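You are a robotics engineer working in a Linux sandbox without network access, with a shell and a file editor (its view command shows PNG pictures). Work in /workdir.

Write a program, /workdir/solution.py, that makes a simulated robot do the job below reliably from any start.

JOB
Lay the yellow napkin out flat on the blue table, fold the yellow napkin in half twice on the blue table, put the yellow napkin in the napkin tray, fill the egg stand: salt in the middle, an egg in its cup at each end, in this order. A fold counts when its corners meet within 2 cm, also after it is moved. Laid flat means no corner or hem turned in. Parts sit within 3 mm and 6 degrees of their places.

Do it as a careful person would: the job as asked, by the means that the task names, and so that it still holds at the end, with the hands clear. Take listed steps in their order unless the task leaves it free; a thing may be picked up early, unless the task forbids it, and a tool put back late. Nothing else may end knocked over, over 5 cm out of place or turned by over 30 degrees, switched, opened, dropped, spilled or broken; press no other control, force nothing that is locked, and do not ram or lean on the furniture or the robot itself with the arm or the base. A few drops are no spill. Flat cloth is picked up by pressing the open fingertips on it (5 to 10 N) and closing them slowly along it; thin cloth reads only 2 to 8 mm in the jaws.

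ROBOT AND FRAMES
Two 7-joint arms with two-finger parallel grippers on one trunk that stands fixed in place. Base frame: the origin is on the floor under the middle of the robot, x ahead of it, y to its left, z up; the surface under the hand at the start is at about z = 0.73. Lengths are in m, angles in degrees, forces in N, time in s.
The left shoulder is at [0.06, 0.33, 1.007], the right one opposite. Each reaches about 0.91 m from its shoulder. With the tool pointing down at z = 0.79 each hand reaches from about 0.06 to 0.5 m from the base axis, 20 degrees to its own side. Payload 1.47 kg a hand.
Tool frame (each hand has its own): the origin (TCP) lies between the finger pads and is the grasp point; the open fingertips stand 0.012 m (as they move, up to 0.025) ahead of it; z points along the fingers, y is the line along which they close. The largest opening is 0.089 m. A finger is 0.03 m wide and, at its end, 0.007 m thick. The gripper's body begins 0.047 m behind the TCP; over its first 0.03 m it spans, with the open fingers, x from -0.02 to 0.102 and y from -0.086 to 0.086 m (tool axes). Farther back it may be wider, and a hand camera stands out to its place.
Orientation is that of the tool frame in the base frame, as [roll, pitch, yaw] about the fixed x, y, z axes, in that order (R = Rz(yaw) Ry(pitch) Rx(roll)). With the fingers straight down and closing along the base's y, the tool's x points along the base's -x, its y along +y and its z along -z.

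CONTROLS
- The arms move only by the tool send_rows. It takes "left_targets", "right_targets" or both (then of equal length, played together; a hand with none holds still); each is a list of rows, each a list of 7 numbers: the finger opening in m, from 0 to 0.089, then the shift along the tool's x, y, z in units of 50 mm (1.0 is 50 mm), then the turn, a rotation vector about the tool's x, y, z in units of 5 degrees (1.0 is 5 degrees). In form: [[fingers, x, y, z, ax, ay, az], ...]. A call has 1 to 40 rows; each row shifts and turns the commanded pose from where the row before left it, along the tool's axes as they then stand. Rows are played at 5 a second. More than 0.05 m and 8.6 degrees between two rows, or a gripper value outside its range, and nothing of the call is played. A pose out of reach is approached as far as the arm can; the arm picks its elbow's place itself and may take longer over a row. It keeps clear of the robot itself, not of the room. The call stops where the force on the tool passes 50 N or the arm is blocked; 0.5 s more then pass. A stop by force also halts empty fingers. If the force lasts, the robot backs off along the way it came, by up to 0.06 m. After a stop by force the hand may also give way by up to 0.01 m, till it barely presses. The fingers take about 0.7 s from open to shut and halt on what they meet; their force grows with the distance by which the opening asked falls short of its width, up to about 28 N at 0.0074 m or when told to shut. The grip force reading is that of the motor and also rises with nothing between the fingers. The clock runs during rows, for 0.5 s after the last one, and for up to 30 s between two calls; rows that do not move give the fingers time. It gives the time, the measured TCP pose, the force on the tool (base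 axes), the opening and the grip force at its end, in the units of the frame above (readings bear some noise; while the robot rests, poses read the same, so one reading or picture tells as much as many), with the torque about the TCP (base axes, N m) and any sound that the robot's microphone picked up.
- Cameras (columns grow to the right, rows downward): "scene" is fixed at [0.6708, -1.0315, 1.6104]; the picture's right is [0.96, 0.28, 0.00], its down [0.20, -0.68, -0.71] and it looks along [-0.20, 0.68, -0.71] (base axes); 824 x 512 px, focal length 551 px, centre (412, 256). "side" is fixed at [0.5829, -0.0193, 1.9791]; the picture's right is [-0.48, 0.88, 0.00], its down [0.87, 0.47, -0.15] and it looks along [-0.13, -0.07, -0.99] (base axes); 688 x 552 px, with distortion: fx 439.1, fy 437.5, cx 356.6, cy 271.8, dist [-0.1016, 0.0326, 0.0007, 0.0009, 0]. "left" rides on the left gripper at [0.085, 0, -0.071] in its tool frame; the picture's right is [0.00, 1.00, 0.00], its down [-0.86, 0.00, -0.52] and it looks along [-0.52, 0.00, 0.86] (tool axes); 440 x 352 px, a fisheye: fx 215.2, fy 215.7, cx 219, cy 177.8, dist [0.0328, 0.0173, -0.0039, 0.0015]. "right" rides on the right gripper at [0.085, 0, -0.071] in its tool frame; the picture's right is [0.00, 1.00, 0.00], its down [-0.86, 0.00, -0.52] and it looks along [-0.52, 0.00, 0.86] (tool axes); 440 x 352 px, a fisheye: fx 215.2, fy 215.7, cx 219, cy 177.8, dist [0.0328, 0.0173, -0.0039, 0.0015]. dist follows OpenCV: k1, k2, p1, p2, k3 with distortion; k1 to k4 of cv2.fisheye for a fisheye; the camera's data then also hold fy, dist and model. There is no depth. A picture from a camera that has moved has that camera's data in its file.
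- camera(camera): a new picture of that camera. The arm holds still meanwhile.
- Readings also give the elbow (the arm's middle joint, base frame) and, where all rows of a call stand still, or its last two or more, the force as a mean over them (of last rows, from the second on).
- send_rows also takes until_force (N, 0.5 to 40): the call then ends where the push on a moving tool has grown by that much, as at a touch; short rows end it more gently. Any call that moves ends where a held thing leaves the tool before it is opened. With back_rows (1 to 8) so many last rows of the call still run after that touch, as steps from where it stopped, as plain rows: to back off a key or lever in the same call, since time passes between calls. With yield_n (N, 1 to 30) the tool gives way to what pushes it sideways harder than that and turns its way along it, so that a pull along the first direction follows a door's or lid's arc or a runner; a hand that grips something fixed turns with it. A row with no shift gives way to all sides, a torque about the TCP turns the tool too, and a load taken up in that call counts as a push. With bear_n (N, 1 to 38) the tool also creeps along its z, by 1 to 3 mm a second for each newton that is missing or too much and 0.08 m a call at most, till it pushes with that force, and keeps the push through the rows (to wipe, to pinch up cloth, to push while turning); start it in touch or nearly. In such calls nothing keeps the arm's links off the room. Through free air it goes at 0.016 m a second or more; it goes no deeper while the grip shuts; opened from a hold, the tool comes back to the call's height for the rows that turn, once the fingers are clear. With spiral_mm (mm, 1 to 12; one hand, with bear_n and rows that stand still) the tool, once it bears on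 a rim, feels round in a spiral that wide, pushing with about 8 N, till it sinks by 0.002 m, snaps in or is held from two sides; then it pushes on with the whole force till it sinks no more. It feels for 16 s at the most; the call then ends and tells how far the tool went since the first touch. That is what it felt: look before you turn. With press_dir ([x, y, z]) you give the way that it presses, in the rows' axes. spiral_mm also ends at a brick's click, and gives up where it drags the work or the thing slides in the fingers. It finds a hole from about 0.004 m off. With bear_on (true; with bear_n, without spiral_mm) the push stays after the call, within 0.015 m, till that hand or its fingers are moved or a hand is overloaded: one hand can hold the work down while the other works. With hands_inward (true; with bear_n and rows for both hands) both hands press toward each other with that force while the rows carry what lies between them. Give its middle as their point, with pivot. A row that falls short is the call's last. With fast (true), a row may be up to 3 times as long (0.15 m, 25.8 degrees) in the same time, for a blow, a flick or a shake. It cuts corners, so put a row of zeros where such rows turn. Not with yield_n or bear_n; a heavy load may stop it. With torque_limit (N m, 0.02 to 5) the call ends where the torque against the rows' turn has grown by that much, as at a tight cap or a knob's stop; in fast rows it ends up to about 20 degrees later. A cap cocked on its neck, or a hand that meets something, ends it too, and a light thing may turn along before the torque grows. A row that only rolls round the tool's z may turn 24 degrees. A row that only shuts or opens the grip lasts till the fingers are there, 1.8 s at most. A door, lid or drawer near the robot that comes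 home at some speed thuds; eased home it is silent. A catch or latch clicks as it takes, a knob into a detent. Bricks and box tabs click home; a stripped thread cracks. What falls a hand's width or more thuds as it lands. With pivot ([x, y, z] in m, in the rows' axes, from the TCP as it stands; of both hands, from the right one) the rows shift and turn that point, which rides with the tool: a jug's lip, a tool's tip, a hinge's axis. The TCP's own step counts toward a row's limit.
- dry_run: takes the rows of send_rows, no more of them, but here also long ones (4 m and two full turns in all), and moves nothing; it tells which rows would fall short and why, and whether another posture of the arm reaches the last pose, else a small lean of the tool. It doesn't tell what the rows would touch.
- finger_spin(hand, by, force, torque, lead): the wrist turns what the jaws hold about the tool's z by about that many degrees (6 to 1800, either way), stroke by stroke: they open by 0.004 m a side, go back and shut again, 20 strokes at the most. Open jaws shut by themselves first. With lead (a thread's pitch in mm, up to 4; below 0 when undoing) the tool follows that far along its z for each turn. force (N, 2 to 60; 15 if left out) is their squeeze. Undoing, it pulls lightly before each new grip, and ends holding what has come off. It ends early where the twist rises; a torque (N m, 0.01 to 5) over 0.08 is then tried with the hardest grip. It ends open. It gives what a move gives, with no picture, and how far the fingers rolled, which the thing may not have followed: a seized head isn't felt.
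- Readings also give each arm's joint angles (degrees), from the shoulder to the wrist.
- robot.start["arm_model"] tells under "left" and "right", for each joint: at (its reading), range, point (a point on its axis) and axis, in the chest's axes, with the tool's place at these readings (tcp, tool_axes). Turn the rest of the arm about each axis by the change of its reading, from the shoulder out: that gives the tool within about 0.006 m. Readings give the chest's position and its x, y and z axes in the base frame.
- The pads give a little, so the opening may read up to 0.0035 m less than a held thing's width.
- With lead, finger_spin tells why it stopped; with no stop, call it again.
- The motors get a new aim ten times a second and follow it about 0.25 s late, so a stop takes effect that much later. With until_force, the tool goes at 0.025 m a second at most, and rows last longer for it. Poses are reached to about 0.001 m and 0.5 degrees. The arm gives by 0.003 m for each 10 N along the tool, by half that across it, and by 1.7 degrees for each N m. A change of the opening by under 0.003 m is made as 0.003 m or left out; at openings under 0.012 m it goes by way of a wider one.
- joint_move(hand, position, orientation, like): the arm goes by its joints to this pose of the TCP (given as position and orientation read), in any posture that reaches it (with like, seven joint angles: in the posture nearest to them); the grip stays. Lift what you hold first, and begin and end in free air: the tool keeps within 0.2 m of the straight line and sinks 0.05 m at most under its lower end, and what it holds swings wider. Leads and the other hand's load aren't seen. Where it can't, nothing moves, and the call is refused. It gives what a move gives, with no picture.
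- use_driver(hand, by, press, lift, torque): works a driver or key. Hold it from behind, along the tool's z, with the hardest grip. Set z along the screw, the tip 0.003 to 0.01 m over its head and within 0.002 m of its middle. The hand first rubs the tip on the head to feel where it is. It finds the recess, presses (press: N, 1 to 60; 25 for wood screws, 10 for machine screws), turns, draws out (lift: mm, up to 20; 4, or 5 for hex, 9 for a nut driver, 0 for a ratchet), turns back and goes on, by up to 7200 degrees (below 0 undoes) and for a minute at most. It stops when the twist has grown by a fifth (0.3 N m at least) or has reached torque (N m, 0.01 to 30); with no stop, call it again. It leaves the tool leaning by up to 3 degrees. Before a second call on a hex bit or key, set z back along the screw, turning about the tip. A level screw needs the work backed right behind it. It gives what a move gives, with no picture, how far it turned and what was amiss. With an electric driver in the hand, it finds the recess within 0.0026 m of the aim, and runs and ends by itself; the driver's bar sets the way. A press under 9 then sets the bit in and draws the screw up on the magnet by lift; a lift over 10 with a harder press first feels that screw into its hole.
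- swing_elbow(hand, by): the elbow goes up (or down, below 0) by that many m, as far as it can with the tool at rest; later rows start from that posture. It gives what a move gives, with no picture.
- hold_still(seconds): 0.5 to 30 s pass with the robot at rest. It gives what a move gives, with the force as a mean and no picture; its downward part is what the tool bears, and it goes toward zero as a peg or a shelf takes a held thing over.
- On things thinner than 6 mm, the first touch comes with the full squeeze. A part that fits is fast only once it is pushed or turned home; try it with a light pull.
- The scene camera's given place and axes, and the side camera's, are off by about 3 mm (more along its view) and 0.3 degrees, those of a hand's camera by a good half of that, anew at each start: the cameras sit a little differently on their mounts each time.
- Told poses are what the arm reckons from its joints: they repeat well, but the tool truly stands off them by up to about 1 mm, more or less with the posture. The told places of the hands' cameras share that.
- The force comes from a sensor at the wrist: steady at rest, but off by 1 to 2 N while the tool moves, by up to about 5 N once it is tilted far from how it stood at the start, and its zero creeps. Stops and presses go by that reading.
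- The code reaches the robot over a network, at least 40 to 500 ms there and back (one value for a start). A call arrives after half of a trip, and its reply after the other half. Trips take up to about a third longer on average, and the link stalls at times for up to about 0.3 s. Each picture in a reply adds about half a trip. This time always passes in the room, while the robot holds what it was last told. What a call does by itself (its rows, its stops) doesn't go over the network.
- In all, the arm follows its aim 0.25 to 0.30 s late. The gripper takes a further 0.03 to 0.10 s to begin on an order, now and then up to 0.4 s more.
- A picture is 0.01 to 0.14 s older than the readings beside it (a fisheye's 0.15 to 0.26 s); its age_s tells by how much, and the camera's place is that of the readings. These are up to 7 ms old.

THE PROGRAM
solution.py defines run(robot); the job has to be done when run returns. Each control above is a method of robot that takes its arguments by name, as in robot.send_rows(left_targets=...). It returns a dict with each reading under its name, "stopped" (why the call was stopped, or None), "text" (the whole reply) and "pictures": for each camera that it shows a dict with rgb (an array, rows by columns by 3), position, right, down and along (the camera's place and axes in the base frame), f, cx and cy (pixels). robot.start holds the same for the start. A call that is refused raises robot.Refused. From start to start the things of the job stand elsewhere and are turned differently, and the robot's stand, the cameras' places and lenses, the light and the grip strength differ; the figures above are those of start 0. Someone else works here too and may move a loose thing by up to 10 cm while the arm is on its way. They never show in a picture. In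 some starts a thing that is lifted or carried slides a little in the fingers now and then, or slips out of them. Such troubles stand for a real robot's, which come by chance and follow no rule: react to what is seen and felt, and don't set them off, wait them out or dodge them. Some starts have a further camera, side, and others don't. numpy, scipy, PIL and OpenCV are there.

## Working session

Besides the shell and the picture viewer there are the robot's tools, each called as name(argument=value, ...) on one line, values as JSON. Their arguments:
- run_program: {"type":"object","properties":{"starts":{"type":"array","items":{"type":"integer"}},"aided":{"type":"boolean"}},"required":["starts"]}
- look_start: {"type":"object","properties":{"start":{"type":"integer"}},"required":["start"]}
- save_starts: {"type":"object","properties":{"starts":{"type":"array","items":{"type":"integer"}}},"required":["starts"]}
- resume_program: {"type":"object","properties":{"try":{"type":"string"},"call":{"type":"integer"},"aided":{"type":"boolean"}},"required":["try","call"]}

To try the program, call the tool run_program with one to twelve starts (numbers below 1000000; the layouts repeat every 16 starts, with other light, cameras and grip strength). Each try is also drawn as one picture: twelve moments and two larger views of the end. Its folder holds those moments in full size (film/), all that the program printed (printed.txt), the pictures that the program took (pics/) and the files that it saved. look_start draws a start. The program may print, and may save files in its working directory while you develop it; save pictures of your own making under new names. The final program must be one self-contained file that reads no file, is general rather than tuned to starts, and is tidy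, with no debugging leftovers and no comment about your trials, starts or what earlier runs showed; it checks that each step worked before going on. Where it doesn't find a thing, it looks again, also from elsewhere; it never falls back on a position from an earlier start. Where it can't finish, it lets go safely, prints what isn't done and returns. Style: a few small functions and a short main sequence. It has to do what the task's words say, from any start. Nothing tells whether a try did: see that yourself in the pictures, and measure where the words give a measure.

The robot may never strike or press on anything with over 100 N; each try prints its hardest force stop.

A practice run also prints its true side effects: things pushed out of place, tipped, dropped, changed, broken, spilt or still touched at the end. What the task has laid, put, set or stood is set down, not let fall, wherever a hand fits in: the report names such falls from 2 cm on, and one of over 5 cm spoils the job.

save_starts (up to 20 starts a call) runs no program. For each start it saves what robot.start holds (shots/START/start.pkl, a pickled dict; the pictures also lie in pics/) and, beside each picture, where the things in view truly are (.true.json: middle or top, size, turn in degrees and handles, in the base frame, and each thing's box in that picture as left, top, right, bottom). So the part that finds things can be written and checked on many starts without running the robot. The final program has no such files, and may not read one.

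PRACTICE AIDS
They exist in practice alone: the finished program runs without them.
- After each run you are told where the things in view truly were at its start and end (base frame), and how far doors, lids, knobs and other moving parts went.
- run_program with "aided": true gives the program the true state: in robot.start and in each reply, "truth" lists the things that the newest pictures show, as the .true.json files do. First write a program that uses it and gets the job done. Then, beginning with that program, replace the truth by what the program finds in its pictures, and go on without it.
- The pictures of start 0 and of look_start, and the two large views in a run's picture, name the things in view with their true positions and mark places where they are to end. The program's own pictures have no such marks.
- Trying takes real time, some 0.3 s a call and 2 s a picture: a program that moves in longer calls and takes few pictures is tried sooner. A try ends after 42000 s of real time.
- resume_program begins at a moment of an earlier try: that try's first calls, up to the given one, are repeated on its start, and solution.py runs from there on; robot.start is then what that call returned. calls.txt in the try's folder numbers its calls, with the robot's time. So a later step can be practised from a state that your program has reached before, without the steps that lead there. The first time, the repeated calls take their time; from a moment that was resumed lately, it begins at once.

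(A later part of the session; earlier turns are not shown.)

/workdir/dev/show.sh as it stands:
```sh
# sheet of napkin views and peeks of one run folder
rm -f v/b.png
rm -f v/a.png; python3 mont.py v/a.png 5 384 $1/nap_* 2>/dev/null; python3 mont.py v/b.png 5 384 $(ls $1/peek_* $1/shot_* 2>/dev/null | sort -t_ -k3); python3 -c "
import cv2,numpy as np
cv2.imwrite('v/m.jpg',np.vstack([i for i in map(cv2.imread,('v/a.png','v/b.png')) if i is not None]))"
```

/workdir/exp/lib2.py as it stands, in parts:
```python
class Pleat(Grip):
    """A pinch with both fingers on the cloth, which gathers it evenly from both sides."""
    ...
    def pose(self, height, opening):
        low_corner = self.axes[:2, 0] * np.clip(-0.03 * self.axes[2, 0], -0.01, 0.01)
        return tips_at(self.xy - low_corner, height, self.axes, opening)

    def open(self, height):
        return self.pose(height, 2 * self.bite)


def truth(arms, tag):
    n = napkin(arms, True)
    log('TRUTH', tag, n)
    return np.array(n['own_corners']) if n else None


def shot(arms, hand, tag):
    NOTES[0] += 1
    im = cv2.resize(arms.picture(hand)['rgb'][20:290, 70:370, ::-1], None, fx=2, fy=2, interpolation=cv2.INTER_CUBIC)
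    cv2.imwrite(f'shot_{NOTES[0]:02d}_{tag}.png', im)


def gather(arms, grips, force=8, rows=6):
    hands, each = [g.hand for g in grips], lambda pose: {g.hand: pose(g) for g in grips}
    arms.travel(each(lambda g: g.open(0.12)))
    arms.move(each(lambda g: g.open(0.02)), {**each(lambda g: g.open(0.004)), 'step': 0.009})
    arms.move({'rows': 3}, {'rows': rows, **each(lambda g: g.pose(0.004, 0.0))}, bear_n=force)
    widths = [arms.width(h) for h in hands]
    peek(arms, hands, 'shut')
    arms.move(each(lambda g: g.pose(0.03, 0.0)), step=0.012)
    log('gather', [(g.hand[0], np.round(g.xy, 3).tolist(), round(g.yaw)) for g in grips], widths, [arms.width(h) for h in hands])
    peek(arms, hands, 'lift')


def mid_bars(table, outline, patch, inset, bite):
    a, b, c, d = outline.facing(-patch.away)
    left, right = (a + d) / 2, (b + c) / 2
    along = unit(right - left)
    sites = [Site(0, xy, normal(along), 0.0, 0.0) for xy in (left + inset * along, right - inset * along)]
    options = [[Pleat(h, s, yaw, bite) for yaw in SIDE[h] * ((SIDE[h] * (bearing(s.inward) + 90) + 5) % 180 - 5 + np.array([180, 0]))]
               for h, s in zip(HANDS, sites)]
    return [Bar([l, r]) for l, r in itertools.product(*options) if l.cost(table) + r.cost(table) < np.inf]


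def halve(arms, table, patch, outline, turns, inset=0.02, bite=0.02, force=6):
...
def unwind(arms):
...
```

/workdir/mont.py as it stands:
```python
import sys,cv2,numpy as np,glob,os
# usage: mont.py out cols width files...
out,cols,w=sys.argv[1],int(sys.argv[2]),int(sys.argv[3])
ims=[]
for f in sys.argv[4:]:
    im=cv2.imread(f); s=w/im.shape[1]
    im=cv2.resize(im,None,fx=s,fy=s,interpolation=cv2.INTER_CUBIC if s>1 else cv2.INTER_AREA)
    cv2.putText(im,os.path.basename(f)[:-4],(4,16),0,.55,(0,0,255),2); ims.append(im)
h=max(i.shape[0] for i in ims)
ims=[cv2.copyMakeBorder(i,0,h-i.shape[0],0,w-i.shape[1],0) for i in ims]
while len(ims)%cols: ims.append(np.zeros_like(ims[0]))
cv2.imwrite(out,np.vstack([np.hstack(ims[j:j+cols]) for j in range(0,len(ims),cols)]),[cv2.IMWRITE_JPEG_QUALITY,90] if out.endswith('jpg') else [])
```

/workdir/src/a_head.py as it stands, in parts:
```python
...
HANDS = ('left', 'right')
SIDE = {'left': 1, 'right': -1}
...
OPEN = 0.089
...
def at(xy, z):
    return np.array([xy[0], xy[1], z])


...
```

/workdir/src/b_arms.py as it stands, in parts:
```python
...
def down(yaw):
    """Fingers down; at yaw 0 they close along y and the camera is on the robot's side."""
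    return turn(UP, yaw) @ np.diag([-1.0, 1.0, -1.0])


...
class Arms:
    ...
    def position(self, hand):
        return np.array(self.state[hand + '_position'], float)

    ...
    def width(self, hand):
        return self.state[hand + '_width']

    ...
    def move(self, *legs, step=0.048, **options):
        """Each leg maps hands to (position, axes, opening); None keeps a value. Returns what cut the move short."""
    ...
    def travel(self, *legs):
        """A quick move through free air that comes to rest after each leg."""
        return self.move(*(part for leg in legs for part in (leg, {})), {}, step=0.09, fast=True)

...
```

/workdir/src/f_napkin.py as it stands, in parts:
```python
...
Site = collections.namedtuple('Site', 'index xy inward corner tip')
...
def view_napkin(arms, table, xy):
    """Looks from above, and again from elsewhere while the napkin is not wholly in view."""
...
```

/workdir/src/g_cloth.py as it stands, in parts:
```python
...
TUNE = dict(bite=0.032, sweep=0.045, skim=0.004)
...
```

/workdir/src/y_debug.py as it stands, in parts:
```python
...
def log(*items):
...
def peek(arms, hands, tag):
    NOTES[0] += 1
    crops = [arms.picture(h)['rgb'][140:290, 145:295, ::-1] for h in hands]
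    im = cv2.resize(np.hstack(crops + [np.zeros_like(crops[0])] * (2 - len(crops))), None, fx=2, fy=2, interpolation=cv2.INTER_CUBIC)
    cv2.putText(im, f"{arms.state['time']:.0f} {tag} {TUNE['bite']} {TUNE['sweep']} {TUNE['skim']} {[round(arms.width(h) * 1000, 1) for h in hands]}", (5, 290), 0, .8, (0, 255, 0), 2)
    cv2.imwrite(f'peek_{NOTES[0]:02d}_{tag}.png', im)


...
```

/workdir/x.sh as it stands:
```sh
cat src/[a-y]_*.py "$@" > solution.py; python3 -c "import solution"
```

View /workdir/v/m.jpg

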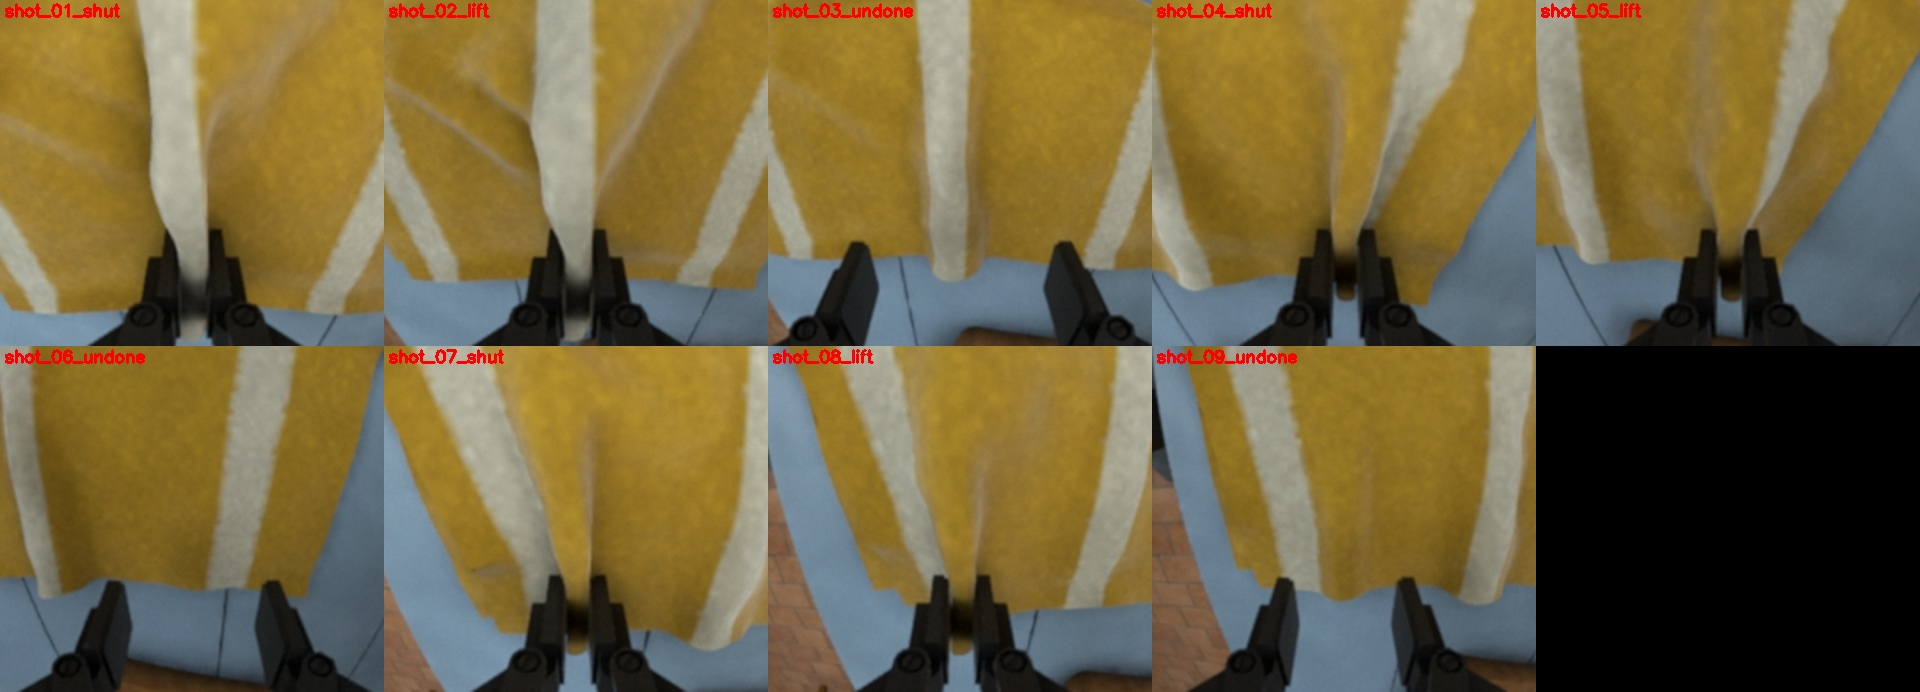

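```bash
cd /workdir
python3 - <<'E'
import re
s=open('exp/lib2.py').read()
old=s[s.index("def gather("):s.index("def mid_bars")]
new='''def gather(arms, grips, force=8, rows=9):
    hands, each = [g.hand for g in grips], lambda pose: {g.hand: pose(g) for g in grips}
    arms.travel(each(lambda g: g.open(0.12)))
    arms.move(each(lambda g: g.open(0.02)), {**each(lambda g: g.open(0.004)), 'step': 0.009})
    arms.move({'rows': 6, **each(lambda g: ())}, bear_n=force)
    shift = lambda g: g.pose(0, 0.0)[0] - g.open(0)[0]
    arms.move({'rows': rows, **each(lambda g: (arms.position(g.hand) + shift(g) * [1, 1, 0], None, 0.0))}, bear_n=force)
    widths = np.array([arms.width(h) for h in hands])
    peek(arms, hands, 'shut')
    arms.move(each(lambda g: g.pose(0.03, 0.0)), step=0.012)
    log('gather', [(g.hand[0], np.round(g.xy, 3).tolist(), round(g.yaw)) for g in grips], widths, np.array([arms.width(h) for h in hands]))
    peek(arms, hands, 'lift')


'''
s=s.replace(old,new)
open('exp/lib2.py','w').write(s)
E
cat > exp/e24.py <<'E'


def main(arms, table, patch):
    unwind(arms)
    TUNE['sweep'] = 0.02
    outline = view_napkin(arms, table, patch.centre)
    halve(arms, table, patch, outline, [(0, 1), (0, -1)], inset=0.024, bite=0.022, force=9)
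    outline = view_napkin(arms, table, patch.centre)
    shot(arms, 'right', 'packet')
E
sh x.sh exp/lib2.py exp/e24.py
```

```text
(no output)
```

resume_program(try="017_start12", call=90, aided=true)

```text
start 12: the program ran to its end; ended at 203 s after 33 calls; force stops 0; side effects: none; picture: runs/024_start12/film.png
truly, at the start (base frame, m): yellow napkin middle [0.696, -0.058, 0.748], its own corners [[0.765, -0.05, 0.731], [0.751, -0.138, 0.738], [0.677, -0.128, 0.738], [0.694, 0.047, 0.731]], 20% lying open; blue table top [0.701, -0.065, 0.73], turned -90.0 degrees; tray top [0.678, -0.331, 0.736], turned -109.0 degrees; egg cup middle [0.597, 0.397, 0.753], turned 177.0 degrees; boiled egg middle [0.516, 0.381, 0.758], turned -133.0 degrees; egg cup middle [0.755, 0.12, 0.753], turned 128.0 degrees; boiled egg middle [0.442, 0.225, 0.758], turned -25.0 degrees; salt shaker middle [0.603, 0.241, 0.76], turned 26.0 degrees; pulp egg holder middle [0.5, 0.27, 0.74], turned -90.0 degrees; napkin tray middle [0.678, -0.331, 0.744], turned -109.0 degrees
truly, at the end (base frame, m): yellow napkin middle [0.591, -0.011, 0.733], its own corners [[0.522, -0.09, 0.731], [0.528, -0.105, 0.737], [0.504, -0.09, 0.731], [0.506, -0.08, 0.731]], 28% lying open; blue table top [0.701, -0.065, 0.73], turned -90.0 degrees; tray top [0.678, -0.331, 0.736], turned -109.0 degrees; egg cup middle [0.597, 0.397, 0.753], turned 177.0 degrees; boiled egg middle [0.516, 0.381, 0.758], turned -133.0 degrees; egg cup middle [0.616, 0.319, 0.753], turned 98.0 degrees; boiled egg middle [0.442, 0.225, 0.758], turned -25.0 degrees; salt shaker middle [0.603, 0.241, 0.76], turned 26.0 degrees; pulp egg holder middle [0.5, 0.27, 0.74], turned -90.0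 degrees
truly, parts that move: terrace window handle turns from 0 (shut) to 90 (open) degrees: 0 at the start, 0 to 0 on the way, 0 at the end
```

```bash
cd /workdir; grep -v -e CANNOT -e joints runs/024_start12/log.txt | cut -c1-220; sh dev/show.sh runs/024_start12; tail -3 runs/024_start12/calls.txt | cut -c1-150
```

```text
 160.9 UNWOUND left [134.0, -63.0, -69.0, 88.0, -62.0, 110.0, -128.0] [-2.0, 7.0, 16.0, 93.0, -2.0, 80.0, -166.0]
 166.1 UNWOUND right [148.0, -88.0, -40.0, 77.0, -102.0, 139.0, -140.0] [-45.0, 26.0, 62.0, 82.0, -22.0, 85.0, -164.0]
 169.8 view 1 0.504 [0.159, 0.34, 0.167, 0.332] [1.0, 5.0, 4.0, 3.0] own=[[0.775, -0.088, 0.741], [0.44, -0.086, 0.74], [0.43, -0.078, 0.731], [0.766, -0.089, 0.732]] top=0.754 open=0.48
 169.8 try 0 True [0.133, 0.111, 0.068, 0.05, 0.049, 0.049, 0.078, 0.102]
 169.8 HALVE 0 1
 187.6 gather [('l', [0.602, 0.052], 270), ('r', [0.601, -0.063], -270)] [0.004, 0.0032] [0.0027, 0.0032]
 190.3 TRUTH up own=[[0.632, -0.085, 0.752], [0.579, -0.099, 0.761], [0.598, -0.088, 0.74], [0.609, -0.081, 0.742]] top=0.915 open=0.08
 192.6 TRUTH turned own=[[0.472, -0.078, 0.746], [0.426, -0.095, 0.761], [0.444, -0.083, 0.738], [0.445, -0.075, 0.741]] top=0.913 open=0.08
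 201.8 view 6 0.269 [0.188, 0.177, 0.167, 0.162] [15.0, 19.0, 5.0, 1.0] own=[[0.522, -0.09, 0.731], [0.528, -0.105, 0.737], [0.504, -0.09, 0.731], [0.506, -0.08, 0.731]] top=0.751 open=0.28
121 201.8 s send_rows
122 201.9 s camera
123 202.5 s camera
```

View /workdir/v/m.jpg

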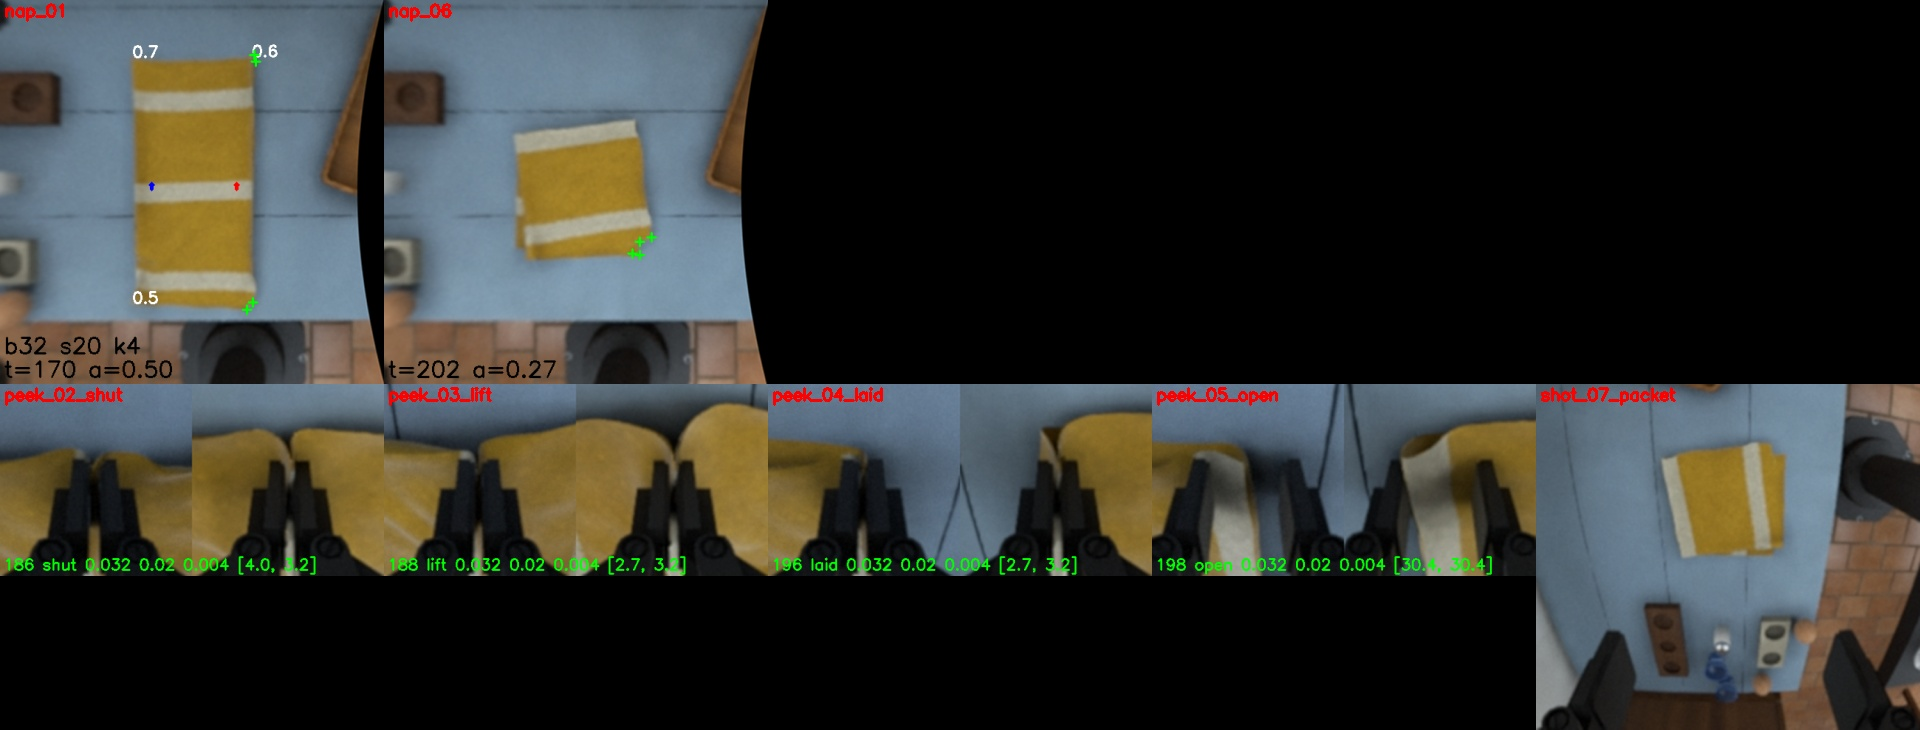

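```bash
cd /workdir; cat > exp/e25.py <<'E'


def main(arms, table, patch):
    unwind(arms)
    arms.travel({'right': (at((0.6, -0.15), 0.9), down(-270), OPEN), 'left': (at((0.6, 0.15), 0.9), down(270), OPEN)})
    for opening, force, rows, order in ((0.044, 9, 9, [HANDS]), (0.06, 9, 12, [HANDS]), (0.044, 18, 9, [HANDS]), (0.044, 9, 9, [['right'], ['left']])):
        c = truth(arms, 'start')
        x = c[:, 0].mean()
        y = c[:, 1].max()
        G = {h: Pleat(h, Site(0, np.array([x, yy]), np.array([1.0, 0]), 0, 0), 270 * SIDE[h], opening / 2) for h, yy in (('right', y + 0.018), ('left', y + 0.13))}
        each = lambda f, hands=HANDS: {h: f(G[h]) for h in hands}
        arms.move(each(lambda g: g.open(0.05)))
        arms.move(each(lambda g: g.open(0.015)), {**each(lambda g: g.open(0.003)), 'step': 0.009})
        for hands in order:
            arms.move({'rows': 7, **each(lambda g: (), hands)}, bear_n=force)
            log('pressed', *[np.round(arms.state[h + '_force'], 1) for h in HANDS], *[arms.position(h) for h in HANDS])
            arms.move({'rows': rows, **each(lambda g: (None, None, 0.0), hands)}, bear_n=force)
            log('closed', *[np.round(arms.state[h + '_force'], 1) for h in HANDS], *[arms.position(h) for h in HANDS])
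        if force == 9 and rows == 12:
            for line in arms.state['text'].split('\n'):
                log('   ', line)
        d = truth(arms, 'shut')
        log('TRIAL', opening, force, len(order), 'moved', np.round((d - c)[:, 0] * 1000), np.array([arms.width(h) for h in HANDS]))
        peek(arms, HANDS, 'shut')
        arms.move(each(lambda g: g.pose(0.03, 0)), step=0.012)
        peek(arms, HANDS, 'lift')
        log('lifted', np.round((truth(arms, 'lift') - c)[:, 0] * 1000), np.array([arms.width(h) for h in HANDS]))
        arms.move(each(lambda g: g.pose(0.004, 0)), step=0.012)
        arms.move({'rows': 2}, {'rows': 6, **each(lambda g: (None, None, opening + 0.02))}, bear_n=6)
        arms.move(each(lambda g: g.pose(0.04, opening + 0.02)))
        peek(arms, HANDS, 'undone')
    truth(arms, 'end')
E
sh x.sh exp/lib2.py exp/e25.py
```

```text
(no output)
```

resume_program(try="017_start12", call=90, aided=true)

```text
start 12: the program ran to its end; ended at 270 s after 79 calls; force stops 0; side effects: none; picture: runs/025_start12/film.png
truly, at the start (base frame, m): yellow napkin middle [0.696, -0.058, 0.748], its own corners [[0.765, -0.05, 0.731], [0.751, -0.138, 0.738], [0.677, -0.128, 0.738], [0.694, 0.047, 0.731]], 20% lying open; blue table top [0.701, -0.065, 0.73], turned -90.0 degrees; tray top [0.678, -0.331, 0.736], turned -109.0 degrees; egg cup middle [0.597, 0.397, 0.753], turned 177.0 degrees; boiled egg middle [0.516, 0.381, 0.758], turned -133.0 degrees; egg cup middle [0.755, 0.12, 0.753], turned 128.0 degrees; boiled egg middle [0.442, 0.225, 0.758], turned -25.0 degrees; salt shaker middle [0.603, 0.241, 0.76], turned 26.0 degrees; pulp egg holder middle [0.5, 0.27, 0.74], turned -90.0 degrees; napkin tray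 middle [0.678, -0.331, 0.744], turned -109.0 degrees
truly, at the end (base frame, m): yellow napkin middle [0.605, -0.002, 0.733], its own corners [[0.768, -0.088, 0.739], [0.442, -0.079, 0.737], [0.431, -0.064, 0.731], [0.765, -0.083, 0.731]], 50% lying open; blue table top [0.701, -0.065, 0.73], turned -90.0 degrees; tray top [0.678, -0.331, 0.736], turned -109.0 degrees; egg cup middle [0.597, 0.397, 0.753], turned 177.0 degrees; boiled egg middle [0.516, 0.381, 0.758], turned -133.0 degrees; egg cup middle [0.616, 0.319, 0.753], turned 98.0 degrees; boiled egg middle [0.442, 0.225, 0.758], turned -25.0 degrees; salt shaker middle [0.603, 0.241, 0.76], turned 26.0 degrees; pulp egg holder middle [0.5, 0.27, 0.74], turned -90.0 degrees; egg stand middle [0.715, 0.27, 0.74], turned -90.0 degrees; napkin tray middle [0.678, -0.331, 0.744], turned -109.0 degrees
truly, parts that move: terrace window handle turns from 0 (shut) to 90 (open) degrees: 0 at the start, 0 to 0 on the way, 0 at the end
```

```bash
cd /workdir; grep -v -e CANNOT -e joints -e TRUTH -e UNW runs/025_start12/log.txt | cut -c1-200; sh dev/show.sh runs/025_start12 2>/dev/null
```

```text
 177.0 pressed [-1.0, 0.5, 8.2] [-1.7, -1.0, 8.8] [0.6041, 0.0512, 0.7539] [0.6037, -0.0587, 0.7553]
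 184.5 closed [-0.9, -0.4, 8.8] [0.5, -0.4, 8.8] [0.6051, 0.0502, 0.7551] [0.6056, -0.0579, 0.7564]
 184.5 TRIAL 0.044 9 1 moved [-15.0, 16.0, 8.0, -7.0] [0.004, 0.0021]
 186.5 lifted [-25.0, 13.0, 5.0, -13.0] [0.0027, 0.0021]
 199.6 pressed [-2.2, 0.9, 9.7] [-1.0, -0.7, 9.6] [0.6006, 0.075, 0.7512] [0.5976, -0.0338, 0.7528]
 207.7 closed [-1.9, 0.5, 9.0] [-0.9, -1.1, 9.7] [0.6001, 0.0745, 0.7548] [0.5984, -0.0335, 0.7564]
 207.7     time: 207.7
 207.7     left_position: [0.6001, 0.0745, 0.7548]
 207.7     left_orientation: [179.4, 0.3, 89.9]
 207.7     left_force: [-1.9, 0.5, 9.0]
 207.7     left_mean force: [-1.81, 0.52, 9.3]
 207.7     left_torque: [-0.03, 0.11, 0.0]
 207.7     left_width: 0.004
 207.7     left_grasp_force: 3.7
 207.7     left_joint angles: [29.8, 40.1, -5.2, 97.0, 5.0, 42.5, 112.1]
 207.7     left_elbow: [0.2611, 0.2199, 1.1969]
 207.7     right_position: [0.5984, -0.0335, 0.7564]
 207.7     right_orientation: [-179.5, 0.5, -90.0]
 207.7     right_force: [-0.9, -1.1, 9.7]
 207.7     right_mean force: [-0.62, -0.95, 9.35]
 207.7     right_torque: [0.02, 0.02, -0.01]
 207.7     right_width: 0.0044
 207.7     right_grasp_force: 3.7
 207.7     right_joint angles: [15.8, 44.0, 15.9, 91.4, -15.0, 46.0, 127.8]
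 207.7     right_elbow: [0.2871, -0.251, 1.183]
 207.7     chest position: [-0.0004, -0.0, 1.0071]
 207.7     chest axes: [[1.0, 0.0, 0.0004], [0.0, 1.0, 0.0], [-0.0004, 0.0, 1.0]]
 207.7 TRIAL 0.060 9 1 moved [-26.0, 27.0, 27.0, -25.0] [0.004, 0.0044]
 209.6 lifted [-35.0, 24.0, 24.0, -33.0] [0.0023, 0.0023]
 221.8 pressed [-3.3, 1.6, 18.3] [0.2, -1.6, 17.1] [0.5983, 0.0654, 0.7539] [0.6006, -0.043, 0.7537]
 234.9 closed [-2.1, 1.2, 17.0] [-0.2, -1.6, 18.9] [0.5998, 0.0646, 0.755] [0.601, -0.043, 0.7566]
 234.9 TRIAL 0.044 18 1 moved [-9.0, 26.0, 25.0, -12.0] [0.004, 0.0101]
 236.8 SHORT {'left': [-0.005, 0.001, -0.014], 'right': [-0.006, -0.001, -0.014]} []
 236.8 lifted [-17.0, 19.0, 18.0, -18.0] [0.0027, 0.0101]
 250.6 pressed [0.3, -0.4, -0.4] [-1.6, -1.6, 9.5] [0.5977, 0.064, 0.7593] [0.6001, -0.0459, 0.7553]
 254.7 closed [0.5, -0.4, -0.4] [-0.9, -0.8, 8.4] [0.5979, 0.0644, 0.7594] [0.6006, -0.045, 0.7568]
 256.7 pressed [-1.7, 0.6, 9.1] [-0.4, -0.8, 8.4] [0.5995, 0.0639, 0.7538] [0.6006, -0.045, 0.7568]
 260.8 closed [-1.7, 1.3, 10.0] [-0.4, -0.8, 8.2] [0.6002, 0.0633, 0.7555] [0.6006, -0.0451, 0.7568]
 260.8 TRIAL 0.044 9 2 moved [-14.0, 22.0, 22.0, -13.0] [0.0105, 0.0105]
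 262.8 lifted [-19.0, 22.0, 22.0, -18.0] [0.0101, 0.0101]
```

View /workdir/v/m.jpg

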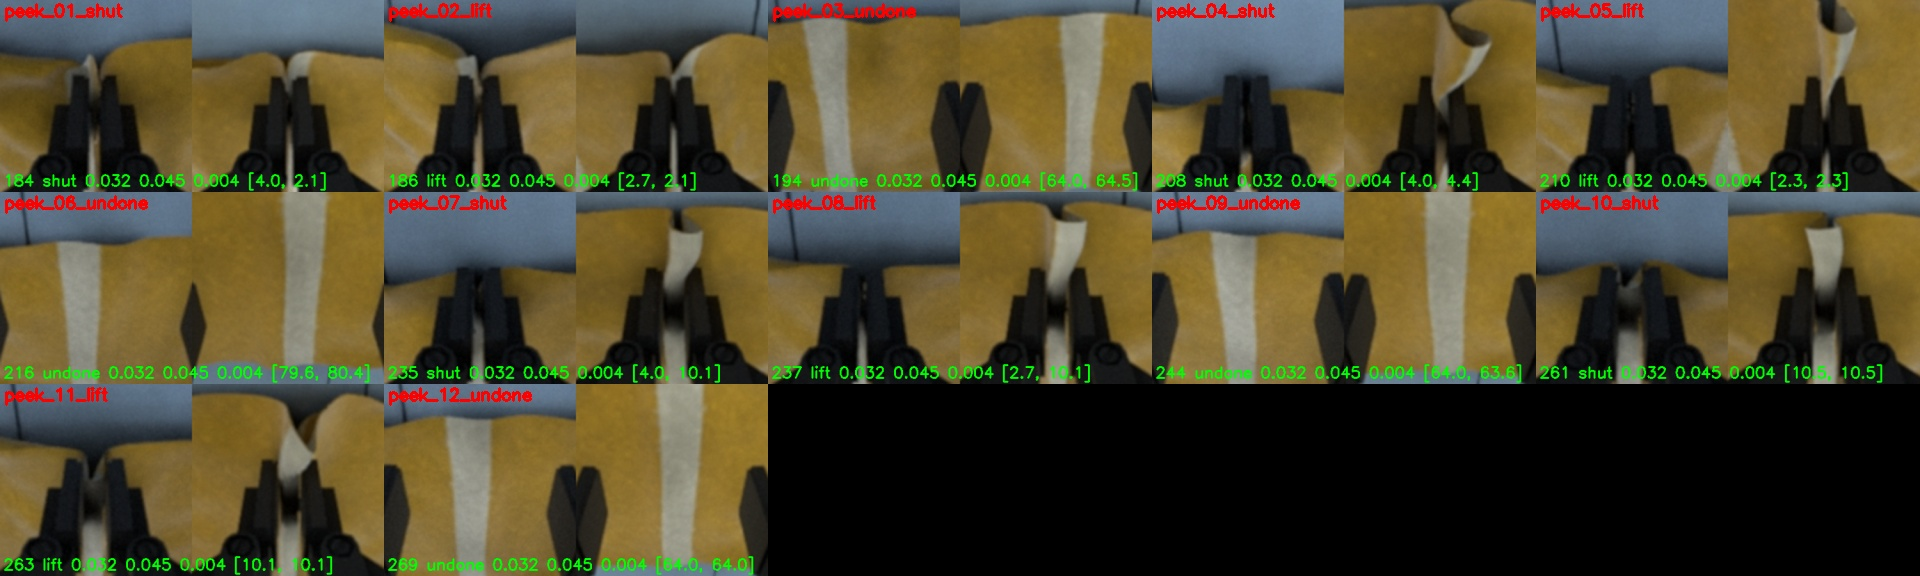

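```bash
cd /workdir
cat dev/opens.py; python3 dev/opens.py runs/014_start* | head -60
```

```text
"""table of all releases: variant, widths and the true corners nearest to where the grips ended"""
import sys,re,glob,ast,numpy as np
for d in sys.argv[1:]:
    L=open(d+'/log.txt').read().split('\n'); kind=None
    for k,l in enumerate(L):
        w=l.split()
        if len(w)<2: continue
        if w[1] in('BAR','FOLD','TURN_ROUND','STOW'): kind=w[1]; info=l
        if w[1]=='pinch':
            t=ast.literal_eval(l[l.index('{'):l.index('}')+1]); widths=l[l.rindex('['):]
            nv=next((x for x in L[k:] if ' view ' in x),None)
            if not nv or 'own=' not in nv: continue
            own=np.array(ast.literal_eval(nv[nv.index('own=')+4:nv.index(' top=')]))
            if '0.0,' in widths or ' 0.0]' in widths or widths=='[0.0]': continue
            if kind=='BAR':
                if 'whole' not in info: continue
                far=own[np.argsort(-own[:,0])[:2]]; near=own[np.argsort(own[:,0])[:2]]
                far=far[np.argsort(-far[:,1])]; near=near[np.argsort(-near[:,1])]
                print(d[-2:],nv.split()[2],'spread',t['bite'],t['sweep'],t['skim'],widths,info[info.index('flip'):],'len',np.round(np.linalg.norm((far-near)[:,:2],axis=1)*1000),'w',round(np.linalg.norm((far[0]-far[1])[:2])*1000),'z',np.round((far[:,2]-.73)*1000))
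            elif kind=='FOLD':
                o=own[np.argsort(-own[:,1])]
                print(d[-2:],nv.split()[2],'fold',t['bite'],t['sweep'],t['skim'],widths,np.round((o[0]-o[1])*1000),np.round((o[2]-o[3])*1000),np.round((o[:,2]-.73)*1000))
t0 23 fold 0.032 0.05 0.003 [0.002, 0.0024] [-10.   8.   3.] [-31.  13.   6.] [15. 12. 15.  9.]
t0 31 fold 0.032 0.05 0.012 [0.002, 0.0028] [13.  5. -2.] [ 5.  2. -7.] [ 6.  8. 12. 19.]
t1 14 spread 0.024 0 0.004 [0.0016, 0.002] flip [0.8, 0.7] len [329. 275.] w 287 z [4. 2.]
t1 24 fold 0.032 0.05 0.012 [0.0023, 0.0023] [  3.   2. -13.] [-14.   7.  15.] [ 1. 14. 16.  1.]
10 13 spread 0.032 0.05 0.003 [0.0021, 0.0024] flip [-0.9, -1.0] len [333. 325.] w 319 z [ 1. 15.]
10 21 fold 0.032 0.05 0.003 [0.0021, 0.0018] [-12.   2.  18.] [-21.  34.  -6.] [19.  1.  2.  8.]
10 29 fold 0.032 0.05 0.003 [0.0063, 0.0021] [ -1.  24. -16.] [134. 122.  -8.] [ 1. 17.  4. 12.]
12 14 fold 0.032 0.05 0.003 [0.0021, 0.0017] [37. 13. -2.] [-9.  6. -2.] [12. 14.  4.  6.]
14 10 spread 0.024 0.05 0.003 [0.0032, 0.0016] flip [0.9, 1.0] len [188. 330.] w 295 z [7. 8.]
14 16 spread 0.024 0.05 0.003 [0.0019, 0.0019] flip [-0.3, 0.4] len [211. 292.] w 303 z [1. 7.]
14 25 fold 0.032 0.05 0.003 [0.0024, 0.0024] [-8.  9. 13.] [-15.   8.  10.] [16.  3. 11.  1.]
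14 33 fold 0.032 0.05 0.003 [0.0024, 0.0016] [-8. 12. -1.] [-9.  6. 17.] [ 6.  7. 20.  3.]
t2 21 spread 0.032 0.05 0.003 [0.0021, 0.0016] flip [0.7, 0.7] len [330. 326.] w 312 z [ 1. 11.]
t2 25 fold 0.032 0.05 0.003 [0.0016, 0.0021] [ 21.   3. -12.] [17.  4. -7.] [ 1. 13.  9. 16.]
t3 26 spread 0.032 0.05 0.003 [0.0029, 0.0025] flip [1.0, 1.0] len [320. 331.] w 318 z [ 1. 10.]
t3 30 fold 0.032 0.05 0.003 [0.0015, 0.0025] [ 25.   2. -17.] [-15.   9.   4.] [ 1. 18. 14. 10.]
t4 15 fold 0.024 0.05 0.003 [0.0019, 0.0016] [  8.   0. -12.] [-26.  20.  14.] [ 1. 13. 15.  1.]
t5 17 spread 0.032 0 0.004 [0.002, 0.0016] flip [0.7, 0.6] len [260. 241.] w 295 z [ 6. 26.]
t5 21 spread 0.024 0.05 0.003 [0.0016, 0.002] flip [-0.7, -0.7] len [261. 245.] w 289 z [ 2. 11.]
t5 25 spread 0.032 0.05 0.003 [0.0023, 0.0023] flip [1.0, 1.0] len [261. 326.] w 328 z [10.  1.]
t5 31 fold 0.032 0.05 0.012 [0.002, 0.0016] [76.  4.  7.] [ 1.  7. 19.] [ 9.  2. 21.  2.]
t8 14 spread 0.024 0 0.004 [0.0015, 0.0019] flip [-1.0, -1.0] len [332. 272.] w 327 z [11.  1.]
t8 18 spread 0.024 0.05 0.003 [0.0012, 0.0019] flip [-0.6, -0.6] len [334. 328.] w 325 z [6. 1.]
t9 20 spread 0.024 0.05 0.012 [0.0015, 0.0303] flip [0.7, 1.0] len [299. 177.] w 144 z [17. 15.]
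t9 25 spread 0.024 0.05 0.012 [0.0015, 0.0022] flip [-0.4, -0.4] len [320. 127.] w 298 z [23.  9.]
t9 29 spread 0.024 0.05 0.003 [0.0015, 0.0019] flip [1.0, 1.0] len [327. 309.] w 308 z [ 1. 35.]
t9 35 fold 0.024 0 0.004 [0.0019, 0.0015] [ 13.   3. -18.] [-49.  10.   1.] [ 1. 19.  8.  7.]
```

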